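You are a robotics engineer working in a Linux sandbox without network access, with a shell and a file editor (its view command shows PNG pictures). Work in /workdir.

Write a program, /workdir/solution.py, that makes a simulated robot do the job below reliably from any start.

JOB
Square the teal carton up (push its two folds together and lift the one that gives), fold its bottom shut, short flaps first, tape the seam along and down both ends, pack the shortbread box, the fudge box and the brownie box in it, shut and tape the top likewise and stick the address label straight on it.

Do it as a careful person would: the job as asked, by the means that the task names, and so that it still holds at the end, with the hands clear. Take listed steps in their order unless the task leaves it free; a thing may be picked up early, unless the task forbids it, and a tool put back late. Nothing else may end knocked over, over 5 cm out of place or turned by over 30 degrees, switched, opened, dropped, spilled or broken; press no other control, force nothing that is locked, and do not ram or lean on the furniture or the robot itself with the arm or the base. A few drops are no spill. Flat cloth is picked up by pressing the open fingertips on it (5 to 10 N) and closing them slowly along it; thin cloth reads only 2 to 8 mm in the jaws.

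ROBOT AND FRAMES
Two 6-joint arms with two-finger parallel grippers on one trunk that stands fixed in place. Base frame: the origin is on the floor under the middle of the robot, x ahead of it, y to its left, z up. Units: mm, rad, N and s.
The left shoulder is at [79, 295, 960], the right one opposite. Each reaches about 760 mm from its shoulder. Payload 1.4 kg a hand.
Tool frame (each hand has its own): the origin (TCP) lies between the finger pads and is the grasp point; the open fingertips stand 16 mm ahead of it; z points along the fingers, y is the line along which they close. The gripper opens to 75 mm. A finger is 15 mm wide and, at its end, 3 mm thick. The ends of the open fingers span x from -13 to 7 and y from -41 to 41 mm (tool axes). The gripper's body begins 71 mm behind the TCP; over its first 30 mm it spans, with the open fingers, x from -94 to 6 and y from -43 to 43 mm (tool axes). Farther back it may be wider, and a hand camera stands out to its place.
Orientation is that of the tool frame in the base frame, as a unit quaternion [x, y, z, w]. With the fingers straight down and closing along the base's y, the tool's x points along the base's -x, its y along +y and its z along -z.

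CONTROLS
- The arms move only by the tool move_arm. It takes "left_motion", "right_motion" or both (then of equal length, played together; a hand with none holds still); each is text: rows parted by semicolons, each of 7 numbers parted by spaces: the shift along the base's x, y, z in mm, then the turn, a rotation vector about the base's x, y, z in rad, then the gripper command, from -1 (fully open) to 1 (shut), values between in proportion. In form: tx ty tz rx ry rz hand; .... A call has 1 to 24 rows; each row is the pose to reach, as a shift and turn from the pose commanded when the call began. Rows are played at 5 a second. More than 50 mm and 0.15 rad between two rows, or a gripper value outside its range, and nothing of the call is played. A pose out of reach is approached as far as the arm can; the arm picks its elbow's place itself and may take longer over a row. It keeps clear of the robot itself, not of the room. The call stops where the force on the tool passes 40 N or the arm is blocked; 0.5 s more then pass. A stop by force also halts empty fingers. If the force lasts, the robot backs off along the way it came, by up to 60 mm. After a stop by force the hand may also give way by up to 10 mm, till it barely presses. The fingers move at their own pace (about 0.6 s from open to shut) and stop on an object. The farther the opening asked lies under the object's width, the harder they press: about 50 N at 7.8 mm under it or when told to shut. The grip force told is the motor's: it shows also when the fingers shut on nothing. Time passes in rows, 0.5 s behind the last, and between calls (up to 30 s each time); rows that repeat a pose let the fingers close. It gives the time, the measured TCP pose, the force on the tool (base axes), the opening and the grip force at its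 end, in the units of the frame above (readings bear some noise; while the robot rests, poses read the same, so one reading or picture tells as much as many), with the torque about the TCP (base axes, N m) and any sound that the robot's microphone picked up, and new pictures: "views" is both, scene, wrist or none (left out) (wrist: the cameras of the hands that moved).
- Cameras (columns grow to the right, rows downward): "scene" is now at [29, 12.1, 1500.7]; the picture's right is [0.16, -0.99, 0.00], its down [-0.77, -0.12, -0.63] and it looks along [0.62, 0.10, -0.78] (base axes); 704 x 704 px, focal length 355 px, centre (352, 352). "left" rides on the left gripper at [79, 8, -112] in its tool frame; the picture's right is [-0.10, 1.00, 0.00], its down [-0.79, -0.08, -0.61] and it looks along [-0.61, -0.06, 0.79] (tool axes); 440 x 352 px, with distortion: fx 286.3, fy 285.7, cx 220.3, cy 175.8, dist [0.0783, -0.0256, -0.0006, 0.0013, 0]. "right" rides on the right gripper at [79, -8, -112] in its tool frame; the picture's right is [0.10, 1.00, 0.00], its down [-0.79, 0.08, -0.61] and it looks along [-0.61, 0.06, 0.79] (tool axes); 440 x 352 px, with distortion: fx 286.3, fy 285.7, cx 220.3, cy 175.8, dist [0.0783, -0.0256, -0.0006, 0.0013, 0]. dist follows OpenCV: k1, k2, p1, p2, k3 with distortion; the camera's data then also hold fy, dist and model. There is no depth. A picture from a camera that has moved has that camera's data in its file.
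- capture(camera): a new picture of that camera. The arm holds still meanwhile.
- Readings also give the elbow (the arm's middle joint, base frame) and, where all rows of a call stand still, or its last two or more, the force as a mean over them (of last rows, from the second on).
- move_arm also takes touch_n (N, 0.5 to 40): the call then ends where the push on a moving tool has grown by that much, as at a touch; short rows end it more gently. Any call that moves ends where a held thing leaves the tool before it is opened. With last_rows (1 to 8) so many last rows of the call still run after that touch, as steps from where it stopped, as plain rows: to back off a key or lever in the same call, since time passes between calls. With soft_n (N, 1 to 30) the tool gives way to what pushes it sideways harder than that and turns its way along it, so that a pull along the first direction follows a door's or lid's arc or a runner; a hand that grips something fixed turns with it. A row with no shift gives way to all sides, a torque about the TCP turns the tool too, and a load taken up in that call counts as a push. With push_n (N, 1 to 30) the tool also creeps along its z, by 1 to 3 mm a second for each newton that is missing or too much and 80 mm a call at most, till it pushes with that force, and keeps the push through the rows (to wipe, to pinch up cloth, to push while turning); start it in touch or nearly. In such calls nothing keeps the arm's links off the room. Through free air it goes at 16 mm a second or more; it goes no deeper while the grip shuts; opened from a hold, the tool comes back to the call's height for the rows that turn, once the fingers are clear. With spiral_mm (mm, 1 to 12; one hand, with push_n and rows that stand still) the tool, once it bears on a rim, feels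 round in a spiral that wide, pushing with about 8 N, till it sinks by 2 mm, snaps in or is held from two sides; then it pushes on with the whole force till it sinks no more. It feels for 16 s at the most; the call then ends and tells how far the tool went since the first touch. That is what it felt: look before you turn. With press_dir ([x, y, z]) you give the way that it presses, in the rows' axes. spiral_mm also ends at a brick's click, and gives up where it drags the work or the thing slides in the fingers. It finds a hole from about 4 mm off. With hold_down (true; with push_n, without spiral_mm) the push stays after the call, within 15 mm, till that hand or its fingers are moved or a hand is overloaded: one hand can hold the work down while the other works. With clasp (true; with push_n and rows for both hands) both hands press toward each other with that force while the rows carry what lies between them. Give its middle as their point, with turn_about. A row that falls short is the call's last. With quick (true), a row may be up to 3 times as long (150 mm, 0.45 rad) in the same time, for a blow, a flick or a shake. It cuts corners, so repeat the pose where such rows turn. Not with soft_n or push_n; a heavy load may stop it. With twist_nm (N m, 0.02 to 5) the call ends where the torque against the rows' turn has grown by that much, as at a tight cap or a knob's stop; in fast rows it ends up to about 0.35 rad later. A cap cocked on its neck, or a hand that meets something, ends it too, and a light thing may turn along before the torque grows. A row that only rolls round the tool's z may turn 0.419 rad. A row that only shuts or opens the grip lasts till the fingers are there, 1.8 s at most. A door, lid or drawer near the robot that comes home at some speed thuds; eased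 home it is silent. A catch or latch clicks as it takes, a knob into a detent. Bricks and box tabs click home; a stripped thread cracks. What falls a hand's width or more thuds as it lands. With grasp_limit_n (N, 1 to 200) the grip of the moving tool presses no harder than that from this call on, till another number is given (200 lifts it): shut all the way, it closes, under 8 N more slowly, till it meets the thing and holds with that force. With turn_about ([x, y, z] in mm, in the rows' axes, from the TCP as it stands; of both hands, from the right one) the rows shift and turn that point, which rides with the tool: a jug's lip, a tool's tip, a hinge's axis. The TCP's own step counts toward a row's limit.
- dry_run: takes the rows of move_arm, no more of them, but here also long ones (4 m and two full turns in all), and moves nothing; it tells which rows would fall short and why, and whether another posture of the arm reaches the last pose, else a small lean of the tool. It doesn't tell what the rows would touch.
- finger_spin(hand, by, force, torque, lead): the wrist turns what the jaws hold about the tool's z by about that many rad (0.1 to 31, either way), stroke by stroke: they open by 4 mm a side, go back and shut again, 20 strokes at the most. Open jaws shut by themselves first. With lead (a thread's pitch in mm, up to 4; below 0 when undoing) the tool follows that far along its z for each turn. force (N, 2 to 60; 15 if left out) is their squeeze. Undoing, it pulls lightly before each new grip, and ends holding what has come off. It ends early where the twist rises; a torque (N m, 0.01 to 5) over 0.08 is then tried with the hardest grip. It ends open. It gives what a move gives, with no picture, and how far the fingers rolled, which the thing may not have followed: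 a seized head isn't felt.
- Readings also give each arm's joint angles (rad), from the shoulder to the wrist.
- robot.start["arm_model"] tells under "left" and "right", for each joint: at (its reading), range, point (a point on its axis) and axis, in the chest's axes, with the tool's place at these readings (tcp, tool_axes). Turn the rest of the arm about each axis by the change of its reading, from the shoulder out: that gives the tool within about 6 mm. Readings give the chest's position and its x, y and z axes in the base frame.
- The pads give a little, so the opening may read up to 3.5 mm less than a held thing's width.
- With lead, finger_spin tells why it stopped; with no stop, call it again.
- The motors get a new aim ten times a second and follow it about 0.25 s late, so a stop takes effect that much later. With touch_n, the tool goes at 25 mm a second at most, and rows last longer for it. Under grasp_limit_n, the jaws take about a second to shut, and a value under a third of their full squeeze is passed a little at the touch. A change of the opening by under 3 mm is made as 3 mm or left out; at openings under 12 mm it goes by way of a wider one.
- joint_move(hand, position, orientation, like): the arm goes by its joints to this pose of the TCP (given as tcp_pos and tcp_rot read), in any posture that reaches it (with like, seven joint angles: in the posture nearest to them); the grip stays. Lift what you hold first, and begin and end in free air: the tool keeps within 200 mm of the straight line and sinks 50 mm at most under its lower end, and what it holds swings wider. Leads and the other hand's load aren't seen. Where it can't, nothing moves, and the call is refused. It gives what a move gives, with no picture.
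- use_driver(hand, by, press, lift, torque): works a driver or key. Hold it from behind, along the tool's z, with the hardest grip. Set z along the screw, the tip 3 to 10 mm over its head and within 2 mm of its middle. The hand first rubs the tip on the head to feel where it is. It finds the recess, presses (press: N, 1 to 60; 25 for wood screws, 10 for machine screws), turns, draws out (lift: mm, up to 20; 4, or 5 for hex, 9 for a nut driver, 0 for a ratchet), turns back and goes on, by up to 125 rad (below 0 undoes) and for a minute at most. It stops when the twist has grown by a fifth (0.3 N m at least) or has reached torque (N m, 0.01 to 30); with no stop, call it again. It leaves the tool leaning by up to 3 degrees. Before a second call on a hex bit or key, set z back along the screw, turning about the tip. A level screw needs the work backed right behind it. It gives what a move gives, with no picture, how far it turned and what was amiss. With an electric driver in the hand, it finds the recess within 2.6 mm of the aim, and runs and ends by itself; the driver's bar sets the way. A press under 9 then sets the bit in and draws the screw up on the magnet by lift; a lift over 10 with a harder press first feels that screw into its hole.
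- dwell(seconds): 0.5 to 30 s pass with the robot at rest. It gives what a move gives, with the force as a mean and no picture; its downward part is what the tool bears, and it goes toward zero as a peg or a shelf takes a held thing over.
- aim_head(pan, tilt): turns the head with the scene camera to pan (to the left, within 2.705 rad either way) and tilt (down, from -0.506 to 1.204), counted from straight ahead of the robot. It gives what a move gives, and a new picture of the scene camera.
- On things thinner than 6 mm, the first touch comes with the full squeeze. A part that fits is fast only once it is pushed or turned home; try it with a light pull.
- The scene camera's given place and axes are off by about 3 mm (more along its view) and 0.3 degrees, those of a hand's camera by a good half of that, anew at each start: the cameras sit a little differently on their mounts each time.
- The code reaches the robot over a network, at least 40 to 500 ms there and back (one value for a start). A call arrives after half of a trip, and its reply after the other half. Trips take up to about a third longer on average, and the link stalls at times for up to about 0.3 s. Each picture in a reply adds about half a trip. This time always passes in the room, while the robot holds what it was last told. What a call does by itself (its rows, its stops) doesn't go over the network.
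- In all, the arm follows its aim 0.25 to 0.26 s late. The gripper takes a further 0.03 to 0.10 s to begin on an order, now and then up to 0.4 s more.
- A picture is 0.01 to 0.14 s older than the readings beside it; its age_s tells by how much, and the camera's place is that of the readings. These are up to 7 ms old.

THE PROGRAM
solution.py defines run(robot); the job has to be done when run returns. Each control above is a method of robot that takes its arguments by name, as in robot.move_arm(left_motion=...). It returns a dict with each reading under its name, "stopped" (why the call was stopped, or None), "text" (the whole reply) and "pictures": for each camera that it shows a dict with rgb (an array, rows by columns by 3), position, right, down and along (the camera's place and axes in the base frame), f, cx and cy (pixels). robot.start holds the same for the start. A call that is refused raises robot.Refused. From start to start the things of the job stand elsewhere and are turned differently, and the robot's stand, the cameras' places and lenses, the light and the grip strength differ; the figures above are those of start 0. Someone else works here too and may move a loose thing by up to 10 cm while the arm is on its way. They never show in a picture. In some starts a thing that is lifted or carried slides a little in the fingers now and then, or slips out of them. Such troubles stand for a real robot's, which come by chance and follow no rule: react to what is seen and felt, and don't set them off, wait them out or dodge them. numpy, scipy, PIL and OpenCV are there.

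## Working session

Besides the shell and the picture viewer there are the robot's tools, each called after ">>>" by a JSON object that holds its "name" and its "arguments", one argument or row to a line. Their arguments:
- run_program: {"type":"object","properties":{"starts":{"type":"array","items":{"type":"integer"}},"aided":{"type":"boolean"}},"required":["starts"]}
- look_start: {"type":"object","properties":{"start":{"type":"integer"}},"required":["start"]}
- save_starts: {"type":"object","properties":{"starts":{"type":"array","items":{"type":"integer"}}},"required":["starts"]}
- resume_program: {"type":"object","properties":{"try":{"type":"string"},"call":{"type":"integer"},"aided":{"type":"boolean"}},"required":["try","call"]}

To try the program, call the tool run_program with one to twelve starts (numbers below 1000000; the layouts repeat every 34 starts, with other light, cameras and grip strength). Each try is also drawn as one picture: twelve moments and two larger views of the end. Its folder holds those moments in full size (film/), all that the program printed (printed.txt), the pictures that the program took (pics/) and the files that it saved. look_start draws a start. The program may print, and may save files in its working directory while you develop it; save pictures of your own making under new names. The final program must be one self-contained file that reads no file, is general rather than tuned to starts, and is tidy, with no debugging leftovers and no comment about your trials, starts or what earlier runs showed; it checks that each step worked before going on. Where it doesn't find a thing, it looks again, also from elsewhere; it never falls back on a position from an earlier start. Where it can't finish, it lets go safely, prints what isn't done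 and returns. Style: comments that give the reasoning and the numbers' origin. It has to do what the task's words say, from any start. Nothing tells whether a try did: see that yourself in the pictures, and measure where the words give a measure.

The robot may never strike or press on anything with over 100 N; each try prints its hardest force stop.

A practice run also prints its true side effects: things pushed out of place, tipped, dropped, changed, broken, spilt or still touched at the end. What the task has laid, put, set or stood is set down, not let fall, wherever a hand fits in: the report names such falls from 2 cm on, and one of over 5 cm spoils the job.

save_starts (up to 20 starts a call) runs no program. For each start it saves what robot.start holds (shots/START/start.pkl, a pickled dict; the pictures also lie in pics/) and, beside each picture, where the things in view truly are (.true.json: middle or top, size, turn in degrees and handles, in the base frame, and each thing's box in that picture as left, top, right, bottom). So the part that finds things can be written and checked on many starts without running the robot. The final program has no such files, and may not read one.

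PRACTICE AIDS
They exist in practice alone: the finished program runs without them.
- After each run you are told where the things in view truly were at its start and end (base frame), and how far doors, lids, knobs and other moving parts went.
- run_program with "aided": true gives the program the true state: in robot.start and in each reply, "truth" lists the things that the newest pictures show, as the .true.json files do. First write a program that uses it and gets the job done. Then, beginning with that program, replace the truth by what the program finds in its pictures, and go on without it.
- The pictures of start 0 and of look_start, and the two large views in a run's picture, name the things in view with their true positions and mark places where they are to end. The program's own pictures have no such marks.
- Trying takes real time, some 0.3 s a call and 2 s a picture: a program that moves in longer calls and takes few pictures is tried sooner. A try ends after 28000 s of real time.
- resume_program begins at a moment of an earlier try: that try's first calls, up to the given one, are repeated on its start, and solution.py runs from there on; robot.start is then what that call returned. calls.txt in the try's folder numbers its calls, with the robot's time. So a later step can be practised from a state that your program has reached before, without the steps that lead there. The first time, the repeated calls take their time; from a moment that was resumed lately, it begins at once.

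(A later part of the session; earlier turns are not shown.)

```bash
cd /workdir; cat v2/c_things.py; cat v2/f_tape.py
```

```text
# ------------------------------------------------------------------ things

LONG, SHORT, CARD, FLAP = 210.0, 150.0, 3.5, 76.0  # the carton's inside, its card and its flaps
RIM = {'long': 50.5, 'short': 47.0}  # the flaps' creases, from the middle of the walls
WALLS = ('front', 'left', 'back', 'right')
BOTTOM, TOP = -1, 1
BOXES = {'shortbread box': (120, 50, 38), 'fudge box': (90, 48, 32), 'brownie box': (75, 52, 36)}
GUN_WEIGHT, GUN_CENTRE = 4.6, vec(-135, 45, 0)


class Carton:
    """The carton as twelve panels.

    Its own axes are x along the front wall, y toward its top and z toward the back wall; the origin
    is the middle of the front wall's inner face. shear is the angle between front and left wall (near
    zero when flat), flaps[end, wall] how far a flap is folded in. It rests on the table after so many
    quarter turns about x: lying, bottom up, lying on its back wall, upright.
    """

    def __init__(self, x, y, yaw, turns=0, shear=rad(2), flaps=None):
        self.x, self.y, self.yaw, self.turns, self.shear = x, y, yaw, turns, shear
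        self.flaps = dict(flaps or {(end, wall): 0.0 for end in (BOTTOM, TOP) for wall in WALLS})

    def but(self, **changes):
        return Carton(**{**vars(self), **changes})

    @property
    def R(self):
        return spin(2, self.yaw) @ spin(0, -self.turns * np.pi / 2)

    @property
    def origin(self):
        height = (CARD, RIM['long'] + FLAP, CARD + SHORT * np.sin(self.shear), RIM['long'] + CARD / 2)[self.turns]
        return vec(self.x, self.y, TABLE + height)

    @property
    def rise(self):
        """From the front wall to the back wall, in the carton's own axes."""
        return SHORT * vec(np.cos(self.shear), 0, np.sin(self.shear))

    @property
    def middle(self):
        return self.at(*self.rise / 2)

    def at(self, *local):
        return self.origin + self.R @ vec(local)

    def moved_to(self, middle):
        x, y = vec(self.x, self.y) + middle[:2] - self.middle[:2]
        return self.but(x=x, y=y)

    def own_panels(self):
        up = self.rise / SHORT
        side = cross(up, Y)
        walls = {'front': (ZERO, -Z), 'back': (self.rise, Z),
                 'left': (self.rise / 2 - LONG / 2 * X, side), 'right': (self.rise / 2 + LONG / 2 * X, -side)}
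        panels = {}
        for wall, (inner, out) in walls.items():
            width, rim = (LONG, RIM['long']) if wall in ('front', 'back') else (SHORT, RIM['short'])
            middle = inner + out * CARD / 2
            panels[wall] = Block(middle, axes(out, y=Y), (width + CARD, 2 * rim, CARD))
            for end in (BOTTOM, TOP):
                c, s = np.cos(self.flaps[end, wall]), np.sin(self.flaps[end, wall])
                along = end * c * Y - s * out
                R = axes(c * out + end * s * Y, y=along)
                panels[end, wall] = Block(middle + end * rim * Y + along * FLAP / 2, R, (width - 6, FLAP, CARD))
        return panels

    def panels(self):
        origin, R = self.origin, self.R
        return {name: b.placed(origin, R) for name, b in self.own_panels().items()}

    def blocks(self):
        return list(self.panels().values())

    def body(self):
        """The walls and what they enclose, as one block."""
        return Block(self.middle, self.R, (LONG + 2 * CARD, 2 * RIM['long'] + CARD, SHORT + 2 * CARD))


def upper_end(c):
    return BOTTOM if c.turns == 1 else TOP


def flat_at(x, y, yaw):
    return Carton(0, 0, yaw).moved_to(vec(x, y))


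def box_at(name, x, y, yaw):
    return Block((x, y, TABLE + BOXES[name][2] / 2), spin(2, yaw), BOXES[name])


# The gun's own axes: x from handle to nose, y toward the side with the roll, z off the table
# when it lies there; the origin is the middle of its roller.
HANDLE = Block((-235, 29, 0), np.eye(3), (120, 22, 32))
GUN = [HANDLE, Block((-113, 58, 0), np.eye(3), (104, 104, 58)), Block((-30, 16, 0), np.eye(3), (84, 56, 58))]


def gun_at(x, y, yaw):
    """The roller and axes of the gun lying with its centre of gravity at x, y."""
    return vec(x, y, TABLE + 29) - spin(2, yaw) @ GUN_CENTRE, spin(2, yaw)


def label_at(x, y, yaw):
    """The label on its feeder, whose edge it overhangs by 20 mm toward -x."""
    return Block((x, y, TABLE + 75), spin(2, yaw), (90, 56, 0.3))


def tray_at(x, y, yaw, height=16):
    """The wooden tray of another job, to the left."""
    return Block((x, y, TABLE + height / 2), spin(2, yaw), (260, 190, height))


def solid(name, place):
    """The blocks that a thing at its place takes up."""
    if name in BOXES:
        return [box_at(name, *place)]
    if name == 'tape gun':
        return [block.placed(*gun_at(*place)) for block in GUN]
    if name == 'label':
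        label = label_at(*place)
        return [Block(label.at(38, 0, -37.5), label.R, (118, 120, 75)), label]
    return [tray_at(*place, 105)]  # with the biscuits that stand on it


DEPTH = 400.0  # of the free part of the table; behind it the leaflets lean back


def leaflets(edge):
    return Block((edge + DEPTH + 60, 0, TABLE + 130), spin(1, rad(23)), (10, 2000, 290))


# ------------------------------------------------------------------ taping

ROLLER = 12.0
GUN_BALLS = vec([[x, 29, 0, 19] for x in (-280, -250, -220, -190)] + [[0, 0, z, 13] for z in (-17, 17)] + [[-40, 22, 0, 30]]
                + [[-113 + 25 * np.cos(a), 58 + 25 * np.sin(a), 0, 38] for a in rad(np.arange(0, 360, 60))])


def gun_grip(lean, way, along):
    """Fingertips and tool axes, in the gun's axes, for a grip on its handle; way 1 has the camera toward the nose."""
    return vec(along - 235, 29, -17), axes(vec(np.sin(lean), 0, -np.cos(lean)), x=way * X)


WORK_GRIP = gun_grip(rad(10), 1, 52)


def gun_key(roller, G, grip=WORK_GRIP, force=ZERO):
    p, R = roller + G @ grip[0], G @ grip[1]
    return Key(p, R, 0, force, cross(roller - p, force) / 1000, GUN_WEIGHT, (GUN_CENTRE - grip[0]) @ grip[1])


def gun_held(grip=WORK_GRIP):
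    return np.column_stack([(GUN_BALLS[:, :3] - grip[0]) @ grip[1], GUN_BALLS[:, 3]])


def pivot_keys(place, yaw, way, lean):
    """The gun is turned where it lies, about its centre of gravity."""
    p, R = gun_grip(lean, way, 40)
    return [Key(roller + G @ p + 3 * Z, G @ R) for roller, G in (gun_at(*place[:2], a) for a in np.linspace(place[2], yaw, 9))]


def plan_pivot(place, yaw, blocks):
    def margins(way, v):
        keys = [k.but(width=48) for k in pivot_keys(place, yaw, way, *v)[::4]]
        return np.r_[rate({'right': keys + [k.but(70 * Z) for k in keys[::2]]}, blocks, spare=40), 40 - 30 * abs(v[0])]
    way, v, margin = best_of(margins, [(way, [0], [-0.6], [0.6]) for way in (1, -1)], 25)
    return pivot_keys(place, yaw, way, *v), margin


def work_yaw(place, blocks):
    """The wrist can't roll to the working grip until the gun's nose points well to the left."""
    def worth(yaw):
        key = gun_key(*gun_at(*place[:2], yaw))
        nose = min(b.distance(gun_at(*place[:2], yaw)[0]) for b in blocks) - 10
        return merit(np.r_[rate({'right': [key, key.but(100 * Z)]}, blocks, spare=40), nose]) - 8 * abs(yaw - place[2])
    return max(np.r_[place[2], rad(np.arange(30, 100, 5))], key=worth)


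def gun_axes(ahead, pitch):
    """The gun standing on its roller; at a pitch over a right angle its handle leans ahead."""
    nose, side = ahead * np.cos(pitch) - Z * np.sin(pitch), cross(Z, ahead)
    return np.column_stack([nose, cross(side, nose), side])


def lid(c):
    """The middle of the seam on a standing carton whose upper flaps are shut."""
    return c.middle + (RIM['long'] + CARD / 2) * Z


WALL = LONG / 2 + CARD + ROLLER  # from the middle of the seam to the roller on an end wall
LEG = 50.0  # of tape down each end
LAST_PITCH = rad(146)  # at less than 135 degrees the blade meets the far wall


def tape_axes(c):
    """x along the seam, toward the left end, and z up."""
    return axes(Z, x=-c.R[:, 0])


def tape_key(c, at, pitch, force=ZERO, grip=WORK_GRIP):
    """The roller at a place and with a force, both in the seam's axes."""
    F = tape_axes(c)
    return gun_key(lid(c) + F @ at, gun_axes(F[:, 0], pitch), grip, F @ force)


def seam_key(c, dip, angle):
    """The left hand's fingertips, one on each long flap 60 mm from its crease, near the left end."""
    p = lid(c) - 60 * c.R[:, 0] + (60 * np.cos(angle) + 7 * np.cos(dip)) * Z
    width = min(75, SHORT + CARD - 120 * np.sin(angle))
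    return Key(p, axes(heading(c.yaw, dip), y=cross(Z, c.R[:, 0])), width, -14 * np.sin(angle) * Z)


def plan_seam(c, things):
    def keys(dip):
        return [seam_key(c, dip, angle) for angle in rad([40, 52, 64, 76, 90])]
    return keys(max(rad([50, 46, 42, 38, 34]), key=lambda dip: 20 * dip + min(15, rate({'left': keys(dip)}, things).min())))


def steady_key(c, v):
    """The left hand presses on the far flap, clear of the gun."""
    along, aside, turn, dip, roll = v
    z = heading(c.yaw + turn, dip)
    R = axes(z, y=cross(Z, z)) @ spin(2, roll)
    return Key(lid(c) - along * c.R[:, 0] + aside * cross(Z, c.R[:, 0]) + R @ (np.clip(3 * R[2], -1, 1) * (7, 3, 0)), R, 0, -13 * Z)


def plan_steady(c, things):
    keys = [tape_key(c, vec(x, 0, z), pitch, -4 * Z) for x, z, pitch in ((0, ROLLER, rad(100)), (108, ROLLER, LAST_PITCH), (WALL, -LEG, LAST_PITCH))]
    body, gun = [c.body()], gun_held()

    def margins(_, v):
        key = steady_key(c, v)
        hand = arm_balls('left', solve('left', [key])[0], np.zeros(1))[0]
        gap = min((cdist(k.p + gun[:, :3] @ k.R.T, hand) - RADII - gun[:, 3:]).min() for k in keys)
        return np.r_[rate({'left': [key] * 3, 'right': keys}, things, lambda i: body, 25), gap]
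    choices = [(None, [70, 55, -0.55, 0.55, roll], [20, 40, -1.2, 0.45, -2], [80, 58, 0.3, 1.3, 2]) for roll in (-1.3, -0.5, 0.3)]
    _, v, margin = best_of(margins, choices, 150)
    return steady_key(c, v), margin


class Roller:
    """Leads the gun's roller by the joints' readings, in the seam's axes, and listens to the tape."""

    def __init__(self, arms, c, grip):
        self.arms, self.c, self.grip = arms, c, grip
        self.offset, self.heard = np.zeros(3), ''

    def place(self):
        tip, R = self.arms.pose('right')
        return (tip - R @ self.grip[1].T @ self.grip[0] - lid(self.c)) @ tape_axes(self.c)

    def go(self, x, z, pitch, force=ZERO, free='', step=8):
        """What the roller misses across the seam, and along the axes named free, is made up for in the next move."""
        aim = vec(x, 0, z)
        self.arms.move(step, right=tape_key(self.c, aim + self.offset, pitch, force, self.grip))
        self.offset -= 0.6 * (self.place() - aim) * ['x' in free, True, 'z' in free]
        self.heard += ''.join(line for line in self.arms.reading['text'].splitlines() if line.startswith('heard'))


# ---------------------------------------------------------------- labelling

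LABEL_ASIDE = 42.0  # from the seam, on the flap toward the robot, as the leaflet shows it
# The fingertips' way as the label is laid: back from where its far end is to lie, and up from the lid.
LAYING = ((61, 70), (61, 52), (62, 44), (68, 35), (73, 24), (77, 12), (78, 5))


def pinch_key(label, side, dip):
    """The jaws above and below the label's overhanging end, 12 mm in."""
    return Key(label.at(-33, 0, -2), axes(heading(azimuth(label.R[:, 0]), dip), x=side * label.R[:, 1]), 26)


def peel_keys(label, key):
    return [key.but(label.R @ vec(shift), width=0) for shift in ((-5, 0, 10), (-10, 0, 25), (-30, 0, 55), (-50, 0, 75))]


def label_place(c):
    return Block(lid(c) - LABEL_ASIDE * cross(Z, c.R[:, 0]), spin(2, c.yaw), (90, 56, 0.3))


def lay_keys(c, side, way):
    """The label hangs from the jaws; its far end sticks first, and the rest is lowered without slack."""
    place = label_place(c)
    R = axes(heading(c.yaw, rad(30)), x=side * place.R[:, 1])
    return [Key(place.at(45 - back, 0, up), R) for back, up in way]


def plan_label(label, c, things):
    def margins(side, v):
        key = pinch_key(label, side, *v)
        return np.r_[rate({'left': [key.but(-40 * key.R[:, 2]), key, peel_keys(label, key)[-1]]}, things + [c.body()], spare=30),
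                     rate({'left': lay_keys(c, side, LAYING[::6])}, things, lambda i: [c.body()], 30), 30 - 60 * abs(v[0] - 0.42)]
    side, v, margin = best_of(margins, [(side, [0.42], [0.25], [0.55]) for side in (1, -1)], 20)
    return side, v[0], margin


def press_keys(points, turns, width, force, v):
    """The fingertips side by side on level surfaces, pressing down; the hand turns with the thing it presses on."""
    way, dip = v
    R = axes(heading(way, dip), y=heading(way + np.pi / 2))
    return [Key(p + 7 * np.cos(dip) * Z, spin(2, turn) @ R, width, force) for p, turn in zip(points, turns)]


def plan_press(points, turns, width, blocks, ways, hands=HANDS):
    """The hand and its keys for pressing on these points; ways are the ranges of the azimuths in which it may point."""
    def margins(hand, v):
        keys = press_keys(points[::len(points) - 1], turns[::len(turns) - 1], width, -6 * Z, v)
        return np.r_[rate({hand: keys + [k.but(40 * Z, force=ZERO) for k in keys]}, blocks, spare=25, table=False), 30 * v[1]]
    choices = [(hand, [(low + high) / 2, dip], [low, 0.6], [high, 1.5]) for hand in hands for low, high in ways for dip in (0.85, 1.3)]
    hand, v, margin = best_of(margins, choices, 50)
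    return hand, press_keys(points, turns, width, ZERO, v), margin
```

```bash
cd /workdir; cat v2/d_eyes.py
```

```text
# ------------------------------------------------------------------ vision
# A thing is a list of parts: (block, colour of its two z faces, colour of its other faces).
# It is found by laying that model over the picture and drawing its outline onto the colour edges.

# Hue and its spread (degrees) and the saturation that counts in full, measured after white balance.
COLOURS = {'teal': (180, 28, 0.3), 'yellow': (47, 18, 0.3), 'pink': (335, 30, 0.14), 'blue': (217, 24, 0.25),
           'red': (2, 20, 0.3), 'tan': (29, 20, 0.25)}


def project(lens, eye, R, points):
    fx, fy, cx, cy, (k1, k2, p1, p2, k3) = lens
    local = (points - eye) @ R
    u, v = np.moveaxis(local[..., :2] / np.maximum(local[..., 2:], 1), -1, 0)
    r2 = np.minimum(u * u + v * v, 1.5)
    gain = 1 + r2 * (k1 + r2 * (k2 + r2 * k3))
    return np.stack([fx * (u * gain + 2 * p1 * u * v + p2 * (r2 + 2 * u * u)) + cx,
                     fy * (v * gain + 2 * p2 * u * v + p1 * (r2 + 2 * v * v)) + cy], -1)


def first_hit(eye, rays, parts):
    """The colour that each ray meets first ('' for none), how many ray lengths away, and on which part."""
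    R = vec([b.R for b, *_ in parts])
    start = vec([(eye - b.middle) @ b.R for b, *_ in parts])[:, None]
    half = vec([b.size / 2 for b, *_ in parts])[:, None]
    along = rays @ R + 1e-12
    enter, leave = (-np.sign(along) * half - start) / along, (np.sign(along) * half - start) / along
    depth = np.where((enter.max(2) < leave.min(2)) & (enter.max(2) > 0), enter.max(2), np.inf)
    nearest, each = depth.argmin(0), np.arange(len(rays))
    colours = np.array([part[1:] for part in parts], 'U8')[nearest, 1 * (enter[nearest, each].argmax(1) != 2)]
    return np.where(np.isfinite(depth.min(0)), colours, ''), depth.min(0), nearest


class View:
    """A picture with its camera's corrected place; hidden marks the pixels that the arms cover."""

    def __init__(self, picture, eye, R):
        self.eye, self.R = eye, R
        # The given centre counts from the picture's corner, the array from its first pixel's middle.
        self.lens = (picture['f'], picture.get('fy', picture['f']), picture['cx'] - 0.5, picture['cy'] - 0.5, picture.get('dist', [0] * 5))
        rgb = cv2.GaussianBlur(np.float32(picture['rgb']), (0, 0), 0.6)
        # The table, the fingers and the walls are grey: they give the white balance.
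        sample = rgb[::4, ::4].reshape(-1, 3)
        grey = sample[(np.ptp(sample, axis=1) < 0.25 * sample.max(1)) & (sample.min(1) > 60) & (sample.max(1) < 245)]
        self.rgb = rgb / np.float32(np.median(grey / grey.mean(1, keepdims=True), 0)) if len(grey) > 100 else rgb
        self.hidden = np.zeros(rgb.shape[:2], np.uint8)
        self.maps = {}

    def pixels(self, points):
        return project(self.lens, self.eye, self.R, points)

    def hide_balls(self, centres, radii):
        depth = (centres - self.eye) @ self.R[:, 2]
        for centre, radius, d in zip(centres, radii, depth):
            if d > radius + 20:
                size = self.lens[0] * (radius + 8) * norm(centre - self.eye) / d ** 2
                cv2.circle(self.hidden, tuple(np.int32(self.pixels(centre)).tolist()), int(size), 1, -1)

    def hide_hull(self, points):
        hull = cv2.convexHull(np.int32(self.pixels(points)))
        cv2.fillConvexPoly(self.hidden, hull, 1)
        cv2.polylines(self.hidden, [hull], True, 1, 9)

    def map(self, colour):
        """For each pixel, how much it looks like the colour (0 to 1) and how much light of that colour it has."""
        if colour not in self.maps:
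            r, g, b = cv2.split(self.rgb)
            across, up, bright = r - (g + b) / 2, 0.866 * (g - b), (r + g + b) / 3
            strength = np.hypot(across, up) / (bright + 15)
            if colour == 'white':
                like = np.clip(1.5 - strength / 0.16, 0, 1) * np.clip(bright / 255, 0, 1) ** 2
                light = np.minimum(np.minimum(r, g), b)
            else:
                hue, spread, full = COLOURS[colour]
                off = wrap(np.degrees(np.arctan2(up, across)) - hue, 360) / spread
                like = np.clip(1.5 - 1.5 * off ** 2, 0, 1) * np.clip(1.4 * strength / full - 0.4, 0, 1)
                light = across * np.cos(rad(hue)) + up * np.sin(rad(hue))
            self.maps[colour] = np.float32(like), np.float32(np.maximum(light, 0))
        return self.maps[colour]

    @staticmethod
    def read(image, pixels, outside=0):
        """Values at a table of pixels."""
        return cv2.remap(image, np.float32(pixels), None, cv2.INTER_LINEAR, borderValue=outside)

    def seen(self, pixels):
        return self.read(self.hidden, pixels, 1) == 0

    def outline(self, parts, spacing):
        """Points on the parts' edges, about so many pixels apart, that border on one of the colours.

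        Gives for each its part, its place in that part, the way out of the colour (3D, one pixel long) and the colour.
        """
        owner, local, along = [], [], []
        for i, (block, *_) in enumerate(parts):
            scale = self.lens[0] / norm(block.middle - self.eye)
            for k in range(3):
                count = int(round(block.size[k] * scale / spacing))
                shares = (np.arange(count) + 0.5) / max(count, 1) - 0.5
                points = [np.roll([s, a, b], k) for s in shares for a in (-0.5, 0.5) for b in (-0.5, 0.5)]
                owner, local, along = owner + [i] * len(points), local + points, along + [block.R[:, k]] * len(points)
        owner, local = np.array(owner, int), vec(local).reshape(-1, 3)
        rays = places(parts, owner, local) - self.eye
        out = unit(np.cross(vec(along).reshape(-1, 3), rays)) * norm(rays)[:, None] / self.lens[0]
        (plus, d1, _), (minus, d2, _) = [first_hit(self.eye, rays + s * 0.05 * out, parts) for s in (1, -1)]
        on_top = abs(np.minimum(d1, d2) - 1) < 0.002
        found = []
        for sign, inner, outer in ((1, minus, plus), (-1, plus, minus)):
            # Narrow gaps don't show, and narrow strips of a part mostly lie in the shade.
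            within, _, part = first_hit(self.eye, rays - sign * 5 * unit(out), parts)
            beyond = first_hit(self.eye, rays + sign * 2.5 * out, parts)[0]
            keep = on_top & (inner != '') & (inner != outer) & (within == inner) & (part == owner) & (beyond != inner)
            found.append((owner[keep], local[keep], sign * out[keep], inner[keep]))
        return [np.concatenate(column) for column in zip(*found)]

    def edges(self, parts, reach, spacing=6):
        """Where the outline's points are in the picture, looking so many pixels to both sides.

        Gives part, place, normal, the pixel found, and whether one was.
        """
        owner, local, out, colour = self.outline(parts, spacing)
        points = places(parts, owner, local)
        here = self.pixels(points)
        normal = unit(self.pixels(points + out) - here)
        steps = np.arange(-reach - 3, reach + 3.1, 0.5)
        lines = here[:, None] + steps[:, None] * normal[:, None]
        keep = self.seen(lines)[:, len(steps) // 2 - 6:len(steps) // 2 + 7].all(1) if len(lines) else np.zeros(0, bool)
        owner, local, normal, here, lines, colour = [v[keep] for v in (owner, local, normal, here, lines, colour)]
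        if not len(lines):
            return owner, local, normal, here, np.zeros(0, bool)
        like, light = np.zeros((2,) + lines.shape[:2])
        for name in set(colour):
            like[colour == name], light[colour == name] = [self.read(m, lines[colour == name]) for m in self.map(name)]

        def mean(values, side):
            return sum(values[:, 6 + side * k:len(steps) - 6 + side * k] for k in (1, 2, 3, 4)) / 4
        drop = mean(like, -1) * (mean(light, -1) - mean(light, 1)) / (mean(light, -1) + 15)
        drop = drop * self.seen(lines + 3 * normal[:, None])[:, 6:-6]
        best = np.argmax(drop * (1 - 0.3 * abs(steps[6:-6]) / reach), 1)
        # To a fraction of a pixel, the edge is the centre of the light's fall nearby.
        around = best[:, None] + np.arange(1, 11)
        fall = np.minimum(np.diff(np.take_along_axis(light, around, 1), axis=1), 0) ** 2 + 1e-6
        shift = (fall * (steps[around[:, 1:]] - 0.25)).sum(1) / fall.sum(1)
        return owner, local, normal, here + shift[:, None] * normal, drop[np.arange(len(best)), best] > 0.15

    def likeness(self, parts, moves, grain=1.0):
        """How well the picture shows the parts' outline, for each of the moves (functions of points)."""
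        owner, local, out, colour = self.outline(parts, 8 * grain)
        points, total, count = places(parts, owner, local), 0, 0
        for name in set(colour):
            like = cv2.GaussianBlur(self.map(name)[0], (0, 0), 1.2 * grain)
            inner, outer = [self.pixels(moves((points + s * grain * out)[colour == name])) for s in (-1.5, 3.5)]
            seen = self.seen(inner) & self.seen(outer)
            total = total + (seen * (self.read(like, inner) - self.read(like, outer))).sum(1)
            count = count + seen.sum(1)
        return total / np.maximum(count, 0.6 * len(points) + 1)

    def coverage(self, parts):
        """The share of the parts' outline that is in the picture and not behind an arm."""
        owner, local, *_ = self.outline(parts, 6)
        return self.seen(self.pixels(places(parts, owner, local))[None]).mean() if len(owner) else 0.0

    def amount(self, colour, points):
        """How much the visible ones of these points look like the colour."""
        pixels = self.pixels(vec(points).reshape(1, -1, 3))
        seen = self.seen(pixels)
        return (self.read(self.map(colour)[0], pixels) * seen).sum() / max(seen.sum(), 1)


def places(parts, owner, local):
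    middle, R, size = [vec([getattr(b, key) for b, *_ in parts])[owner] for key in ('middle', 'R', 'size')]
    return middle + (R @ (local * size)[..., None])[..., 0]


def refine(views, stage, first, doubt, reaches, grain=0.5, start=None):
    """The numbers that lay the model best over the pictures, and for each the share of its outline that is there.

    stage(x) gives the parts, and may place the views' cameras; doubt tells how well the first guess is known.
    """
    first, doubt = vec(first), vec(doubt)
    x = vec(first if start is None else start)
    for reach in reaches:
        parts = stage(x)
        edges = [view.edges(parts, reach) for view in views]

        def misses(x):
            parts = stage(x)
            return np.concatenate([((view.pixels(places(parts, owner, local)) - pixel) * normal).sum(1)
                                   for view, (owner, local, normal, pixel, _) in zip(views, edges)])
        miss, found = misses(x), np.concatenate([e[4] for e in edges])
        slope = np.column_stack([(misses(x + 0.001 * d) - miss) * 1000 for d in np.diag(doubt)])
        step = np.zeros(len(x))
        for scale in np.geomspace(reach, max(grain, reach / 4), 6):
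            weight = found / (1 + ((miss + slope @ step) / scale) ** 2) / (3 * grain) ** 2  # neighbours err alike
            step = -np.linalg.solve(slope.T * weight @ slope + np.eye(len(x)), slope.T * weight @ miss + (x - first) / doubt)
        x = x + step * doubt
    good = np.split(found & (abs(misses(x)) < 2.4 * grain), np.cumsum([len(e[4]) for e in edges])[:-1])
    return x, vec([g.sum() / max(len(g), 12) for g in good])


def search(view, model, around, span, turn, grain):
    """The likeliest x, y and yaw for model(x, y, yaw), within span (mm) and turn (rad) of a guess."""
    middle = vec(*around[:2], TABLE)
    pace = 2.5 * grain * norm(middle - view.eye) / view.lens[0]
    size = max(norm(b.corners()[:, :2] - around[:2]).max() for b, *_ in model(*around))
    line = np.linspace(-span, span, 2 * int(span / pace) + 1)
    shifts = vec([[x, y, 0] for x in line for y in line])
    yaws = around[2] + np.linspace(-turn, turn, 2 * int(turn * size / pace) + 1)
    found = []
    for group in np.array_split(yaws, min(len(yaws), 1 + int(6 * turn))):  # the outline hardly changes within a third of a radian
        parts = model(*around[:2], group.mean())
        for yaws in np.array_split(group, 1 + len(group) * len(shifts) // 20000):
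            turns = spin(2, group.mean() - yaws)
            like = view.likeness(parts, lambda p: (((p - middle) @ turns)[:, None] + middle + shifts[:, None]).reshape(-1, *p.shape), grain)
            i, j = divmod(np.argmax(like), len(shifts))
            found.append((np.max(like), *(around[:2] + shifts[j, :2]), yaws[i]))
    return vec(max(found)[1:])


def spots(view, colour, height, size, edge):
    """Where on the table, at that height, a colour stands out most within a square of the size."""
    x, y = np.meshgrid(np.arange(edge - 20, edge + DEPTH + 20, 4.0), np.arange(-720, 560, 4.0), indexing='ij')
    pixels = view.pixels(np.stack([x, y, np.full_like(x, TABLE + height)], -1))
    like = view.read(view.map(colour)[0], pixels) * view.seen(pixels)
    amount = cv2.blur(like, (size // 4,) * 2, borderType=cv2.BORDER_CONSTANT)
    amount = cv2.GaussianBlur(amount - cv2.blur(like, (size // 2,) * 2, borderType=cv2.BORDER_REPLICATE), (0, 0), size / 24)
    found = []
    while len(found) < 4 and amount.max() > 0.015:
        i = np.unravel_index(amount.argmax(), x.shape)
        found.append((x[i], y[i]))
        amount[np.hypot(x - x[i], y - y[i]) < 0.8 * size] = 0
    return found


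def fit(view, model, around, span, turn):
    """x, y and yaw of a thing that lies near a guess, and the share of its visible outline that fits the picture."""
    grain = max(1, 1.5 * view.lens[0] / norm(vec(*around[:2], TABLE) - view.eye))  # no finer than 1.5 mm
    first = search(view, model, vec(around), span, turn, grain)
    x, shares = refine([view], lambda v: model(*v), first, (10, 10, 0.2), np.int32(grain * vec(4, 3, 2.4)), 0.6 * grain)
    return x, shares[0]


def table_edge(view):
    """The x of the table's front edge, where the dark floor gives way to the light top."""
    x, y = np.meshgrid(np.arange(170, 480, 2.0), np.arange(-450, 450, 6.0), indexing='ij')
    light = view.read(view.rgb.max(2), view.pixels(np.stack([x, y, np.full_like(x, TABLE)], -1)))
    profile = np.median(light, 1)
    return x[3 + np.argmax(profile[6:] / (profile[:-6] + 30)), 0]


def mount(hand):
    """A hand camera's place and axes in the tool's axes, from the fingertips, as the robot's data give them."""
    place = vec(79, 7.9 * SIDE[hand], -128.3)
    along = vec(0, 0, -25.6) - place
    return place, axes(along, x=cross(along, Z))


FINGER = vec([[x, y, -back] for back, x0 in ((0, -8), (22, -25), (70, -92)) for x in (x0, 7) for y in (0, 3 + 0.29 * back)])
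LIMB_BALLS = vec([[0, 0, z, 62] for z in (0, 70, 140, 210)])  # the upper arm


class Eyes:
    """The three cameras. The scene camera's head is aimed once, so that its error stays the same."""

    def __init__(self, arms):
        self.arms = arms
        self.error = {camera: np.zeros(6) for camera in ('scene',) + HANDS}  # of each one's place and axes

    def place(self, view):
        (eye, R), error = view.given, self.error[view.camera]
        if view.camera != 'scene':
            tip, tool = forward(view.camera, view.joints + self.arms.zero[view.camera])
            place, turn = mount(view.camera)
            eye, R = tip + tool @ place, tool @ turn
        view.eye, view.R = eye + R @ error[:3], R @ from_vector(error[3:])

    def look(self, camera='scene'):
        arms = self.arms
        picture = arms.note(arms.robot.capture(camera=camera))['pictures'][camera]
        view = View(picture, vec(picture['position']), axes(vec(picture['along']), x=vec(picture['right'])))
        view.camera, view.given = camera, (view.eye, view.R)
        view.joints = None if camera == 'scene' else arms.read_joints(camera)
        self.place(view)
        for hand in HANDS:
            q, width = arms.joints(hand), arms.opening(hand)
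            (top, upper), _, _, (tip, R) = links(hand, q)
            for side in (-1, 1):
                if camera in (hand, 'scene') or (tip - view.eye) @ view.R[:, 2] > 110:
                    view.hide_hull(tip + ((FINGER + width / 2 * Y) * (1, side, 1)) @ R.T)
            if hand == camera:
                view.hidden[266:] = 1  # the gripper's body
            else:
                view.hide_balls(arm_balls(hand, q[None], vec([width]))[0], RADII)
                view.hide_balls(top + LIMB_BALLS[:, :3] @ upper.T, LIMB_BALLS[:, 3])
        return view

    def calibrate(self, views, flat):
        """The joints' zero errors and the cameras', from pictures of the flat carton."""
        errors = *self.error.values(), *self.arms.zero.values()

        def stage(x):
            for error, value in zip(errors, x[3:].reshape(5, 6)):
                error[:] = value
            for view in views:
                self.place(view)
            return carton_parts(flat.but(x=x[0], y=x[1], yaw=x[2]))
        camera, joints = np.r_[2, 2, 3, rad([0.25] * 3)], rad([1, 1, 1, 2.5, 2.5, 3.5])
        doubt = np.r_[20, 20, 0.05, camera, 0.6 * camera, 0.6 * camera, joints, joints]
        first = np.r_[flat.x, flat.y, flat.yaw, np.zeros(30)]
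        x, shares = refine(views, stage, first, doubt, (40, 30, 20, 12, 8, 6, 5), 1.5, first + np.r_[0, 0, 0, np.ravel(errors)])
        stage(x)
        return flat.but(x=x[0], y=x[1], yaw=x[2]), shares


def look_key(hand, at, turn, dip, distance, roll, width=0.0):
    """A hand's camera looks at a point: over the shut fingers, or between the open ones."""
    sight = heading(azimuth(at - shoulder(hand)) + turn, dip)
    R = axes(sight, x=-Z) @ spin(2, roll) @ spin(1, rad(37.7 if width else 21))
    return Key(at - distance * sight - R @ mount(hand)[0], R, width)


def plan_look(at, distance, blocks, screens, hands=HANDS):
    """The hand and key for a steep view of a point, past the screens."""
    def margins(hand, v):
        key = look_key(hand, at, *v)
        sight = np.linspace(at, key.p + key.R @ mount(hand)[0], 8)[1:]
        free = min([b.distance(sight).min() for b in screens], default=99)
        return np.r_[rate({hand: [key]}, blocks, spare=0) - 10, 35 * v[1], 35 + (distance - v[2]) / 4, free - 25]
    choices = [(hand, [0, dip, distance, 0], [-1, 0.6, distance - 20, -1.5], [1, 1.5, distance + 80, 1.5]) for hand in hands for dip in (0.8, 1.2)]
    hand, v, _ = best_of(margins, choices, 50, 2)
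    return hand, look_key(hand, at, *v)


def calibration_keys(hand, flat, blocks, near):
    """Views of the flat carton, whole or of its corners, from postures that differ as much as may be."""
    rng = np.random.default_rng(0)
    points = [flat.middle + near * flat.R @ vec(*rng.choice((-1, 1), 2) * (150, 95), 0) for _ in range(300)]
    ways = rng.uniform([-1.2, 0.65, 200 if near else 300, -1.9], [1.2, 1.45, 240 if near else 380, 1.9], (300, 4))
    keys = [look_key(hand, at, *way, 75) for at, way in zip(points, ways)]
    q, _, room = solve(hand, keys)
    good = [i for i in np.flatnonzero(room > 0.2) if rate({hand: [keys[i]]}, blocks, spare=0).min() > 20]
    chosen = [good[np.argmin(norm(q[good] - q[good].mean(0)))]]
    while len(chosen) < 4:
        chosen.append(good[np.argmax(cdist(q[good], q[chosen]).min(1))])
    return [keys[i] for i in chosen]


def carton_parts(c):
    return [(block, 'teal', '') for block in c.blocks()]


def disc(middle, radius, height):
    """A wheel about z, as six spokes."""
    return [Block(middle, spin(2, a), (1.97 * radius, 0.53 * radius, height)) for a in np.arange(6) * np.pi / 6]


GUN_PARTS = ([(HANDLE, 'red', 'red')] + [(b, 'red', 'red') for b in disc((-113, 58, 2), 36, 50)]
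             + [(b, 'tan', '') for b in disc((-113, 58, 0), 55, 48)])


def gun_parts(roller, G):
    return [(block.placed(roller, G), *colours) for block, *colours in GUN_PARTS]


# What is looked for on the table: its model, its colour with the height and width at which that lies, and how it may be turned.
LOOKS = {'carton': (lambda *v: carton_parts(flat_at(*v)), 'teal', 8, 260, -np.pi / 2, rad(50)),
         'tape gun': (lambda *v: gun_parts(*gun_at(*v)), 'red', 50, 120, 0.5, np.pi / 2),
         'label': (lambda *v: [(label_at(*v), 'white', '')], 'white', 75, 64, 0, rad(45)),
         'tray': (lambda *v: [(tray_at(*v), 'tan', 'tan')], 'tan', 16, 200, 0, rad(10))}
for box, paint in zip(BOXES, ('yellow', 'pink', 'blue')):
    LOOKS[box] = (lambda *v, box=box, paint=paint: [(box_at(box, *v), paint, paint)], paint, 25, 80, 0, np.pi / 2)


def find(view, name, edge):
    """Places on the table where a thing may lie, the likeliest first, each with the share of its whole outline that fits."""
    model, colour, height, size, yaw, turn = LOOKS[name]
    found = [fit(view, model, (*spot, yaw), 0.2 * size + 15, turn) for spot in spots(view, colour, height, size, edge)]
    found = [(place, share * view.coverage(model(*place))) for place, share in found]
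    return sorted([f for f in found if f[1] > 0.2], key=lambda f: -f[1])


def fit_carton(view, c, span, turn):
    """The carton near where it is thought to be, with the angles of the flaps that stand up."""
    flaps = [name for name, angle in c.flaps.items() if c.turns % 2 and name[0] == upper_end(c) and angle < rad(65)]

    def state(x, y, yaw, *angles):
        return c.but(yaw=yaw, flaps={**c.flaps, **dict(zip(flaps, angles))}).moved_to(vec(x, y))
    place = search(view, lambda *v: carton_parts(state(*v)), vec(*c.middle[:2], c.yaw), span, turn, 1.5)
    x, shares = refine([view], lambda v: carton_parts(state(*v)), np.r_[place, [c.flaps[name] for name in flaps]],
                       np.r_[10, 10, 0.1, [0.12] * len(flaps)], (7, 5, 3, 2), 0.6)
    return state(*x), shares[0]
```

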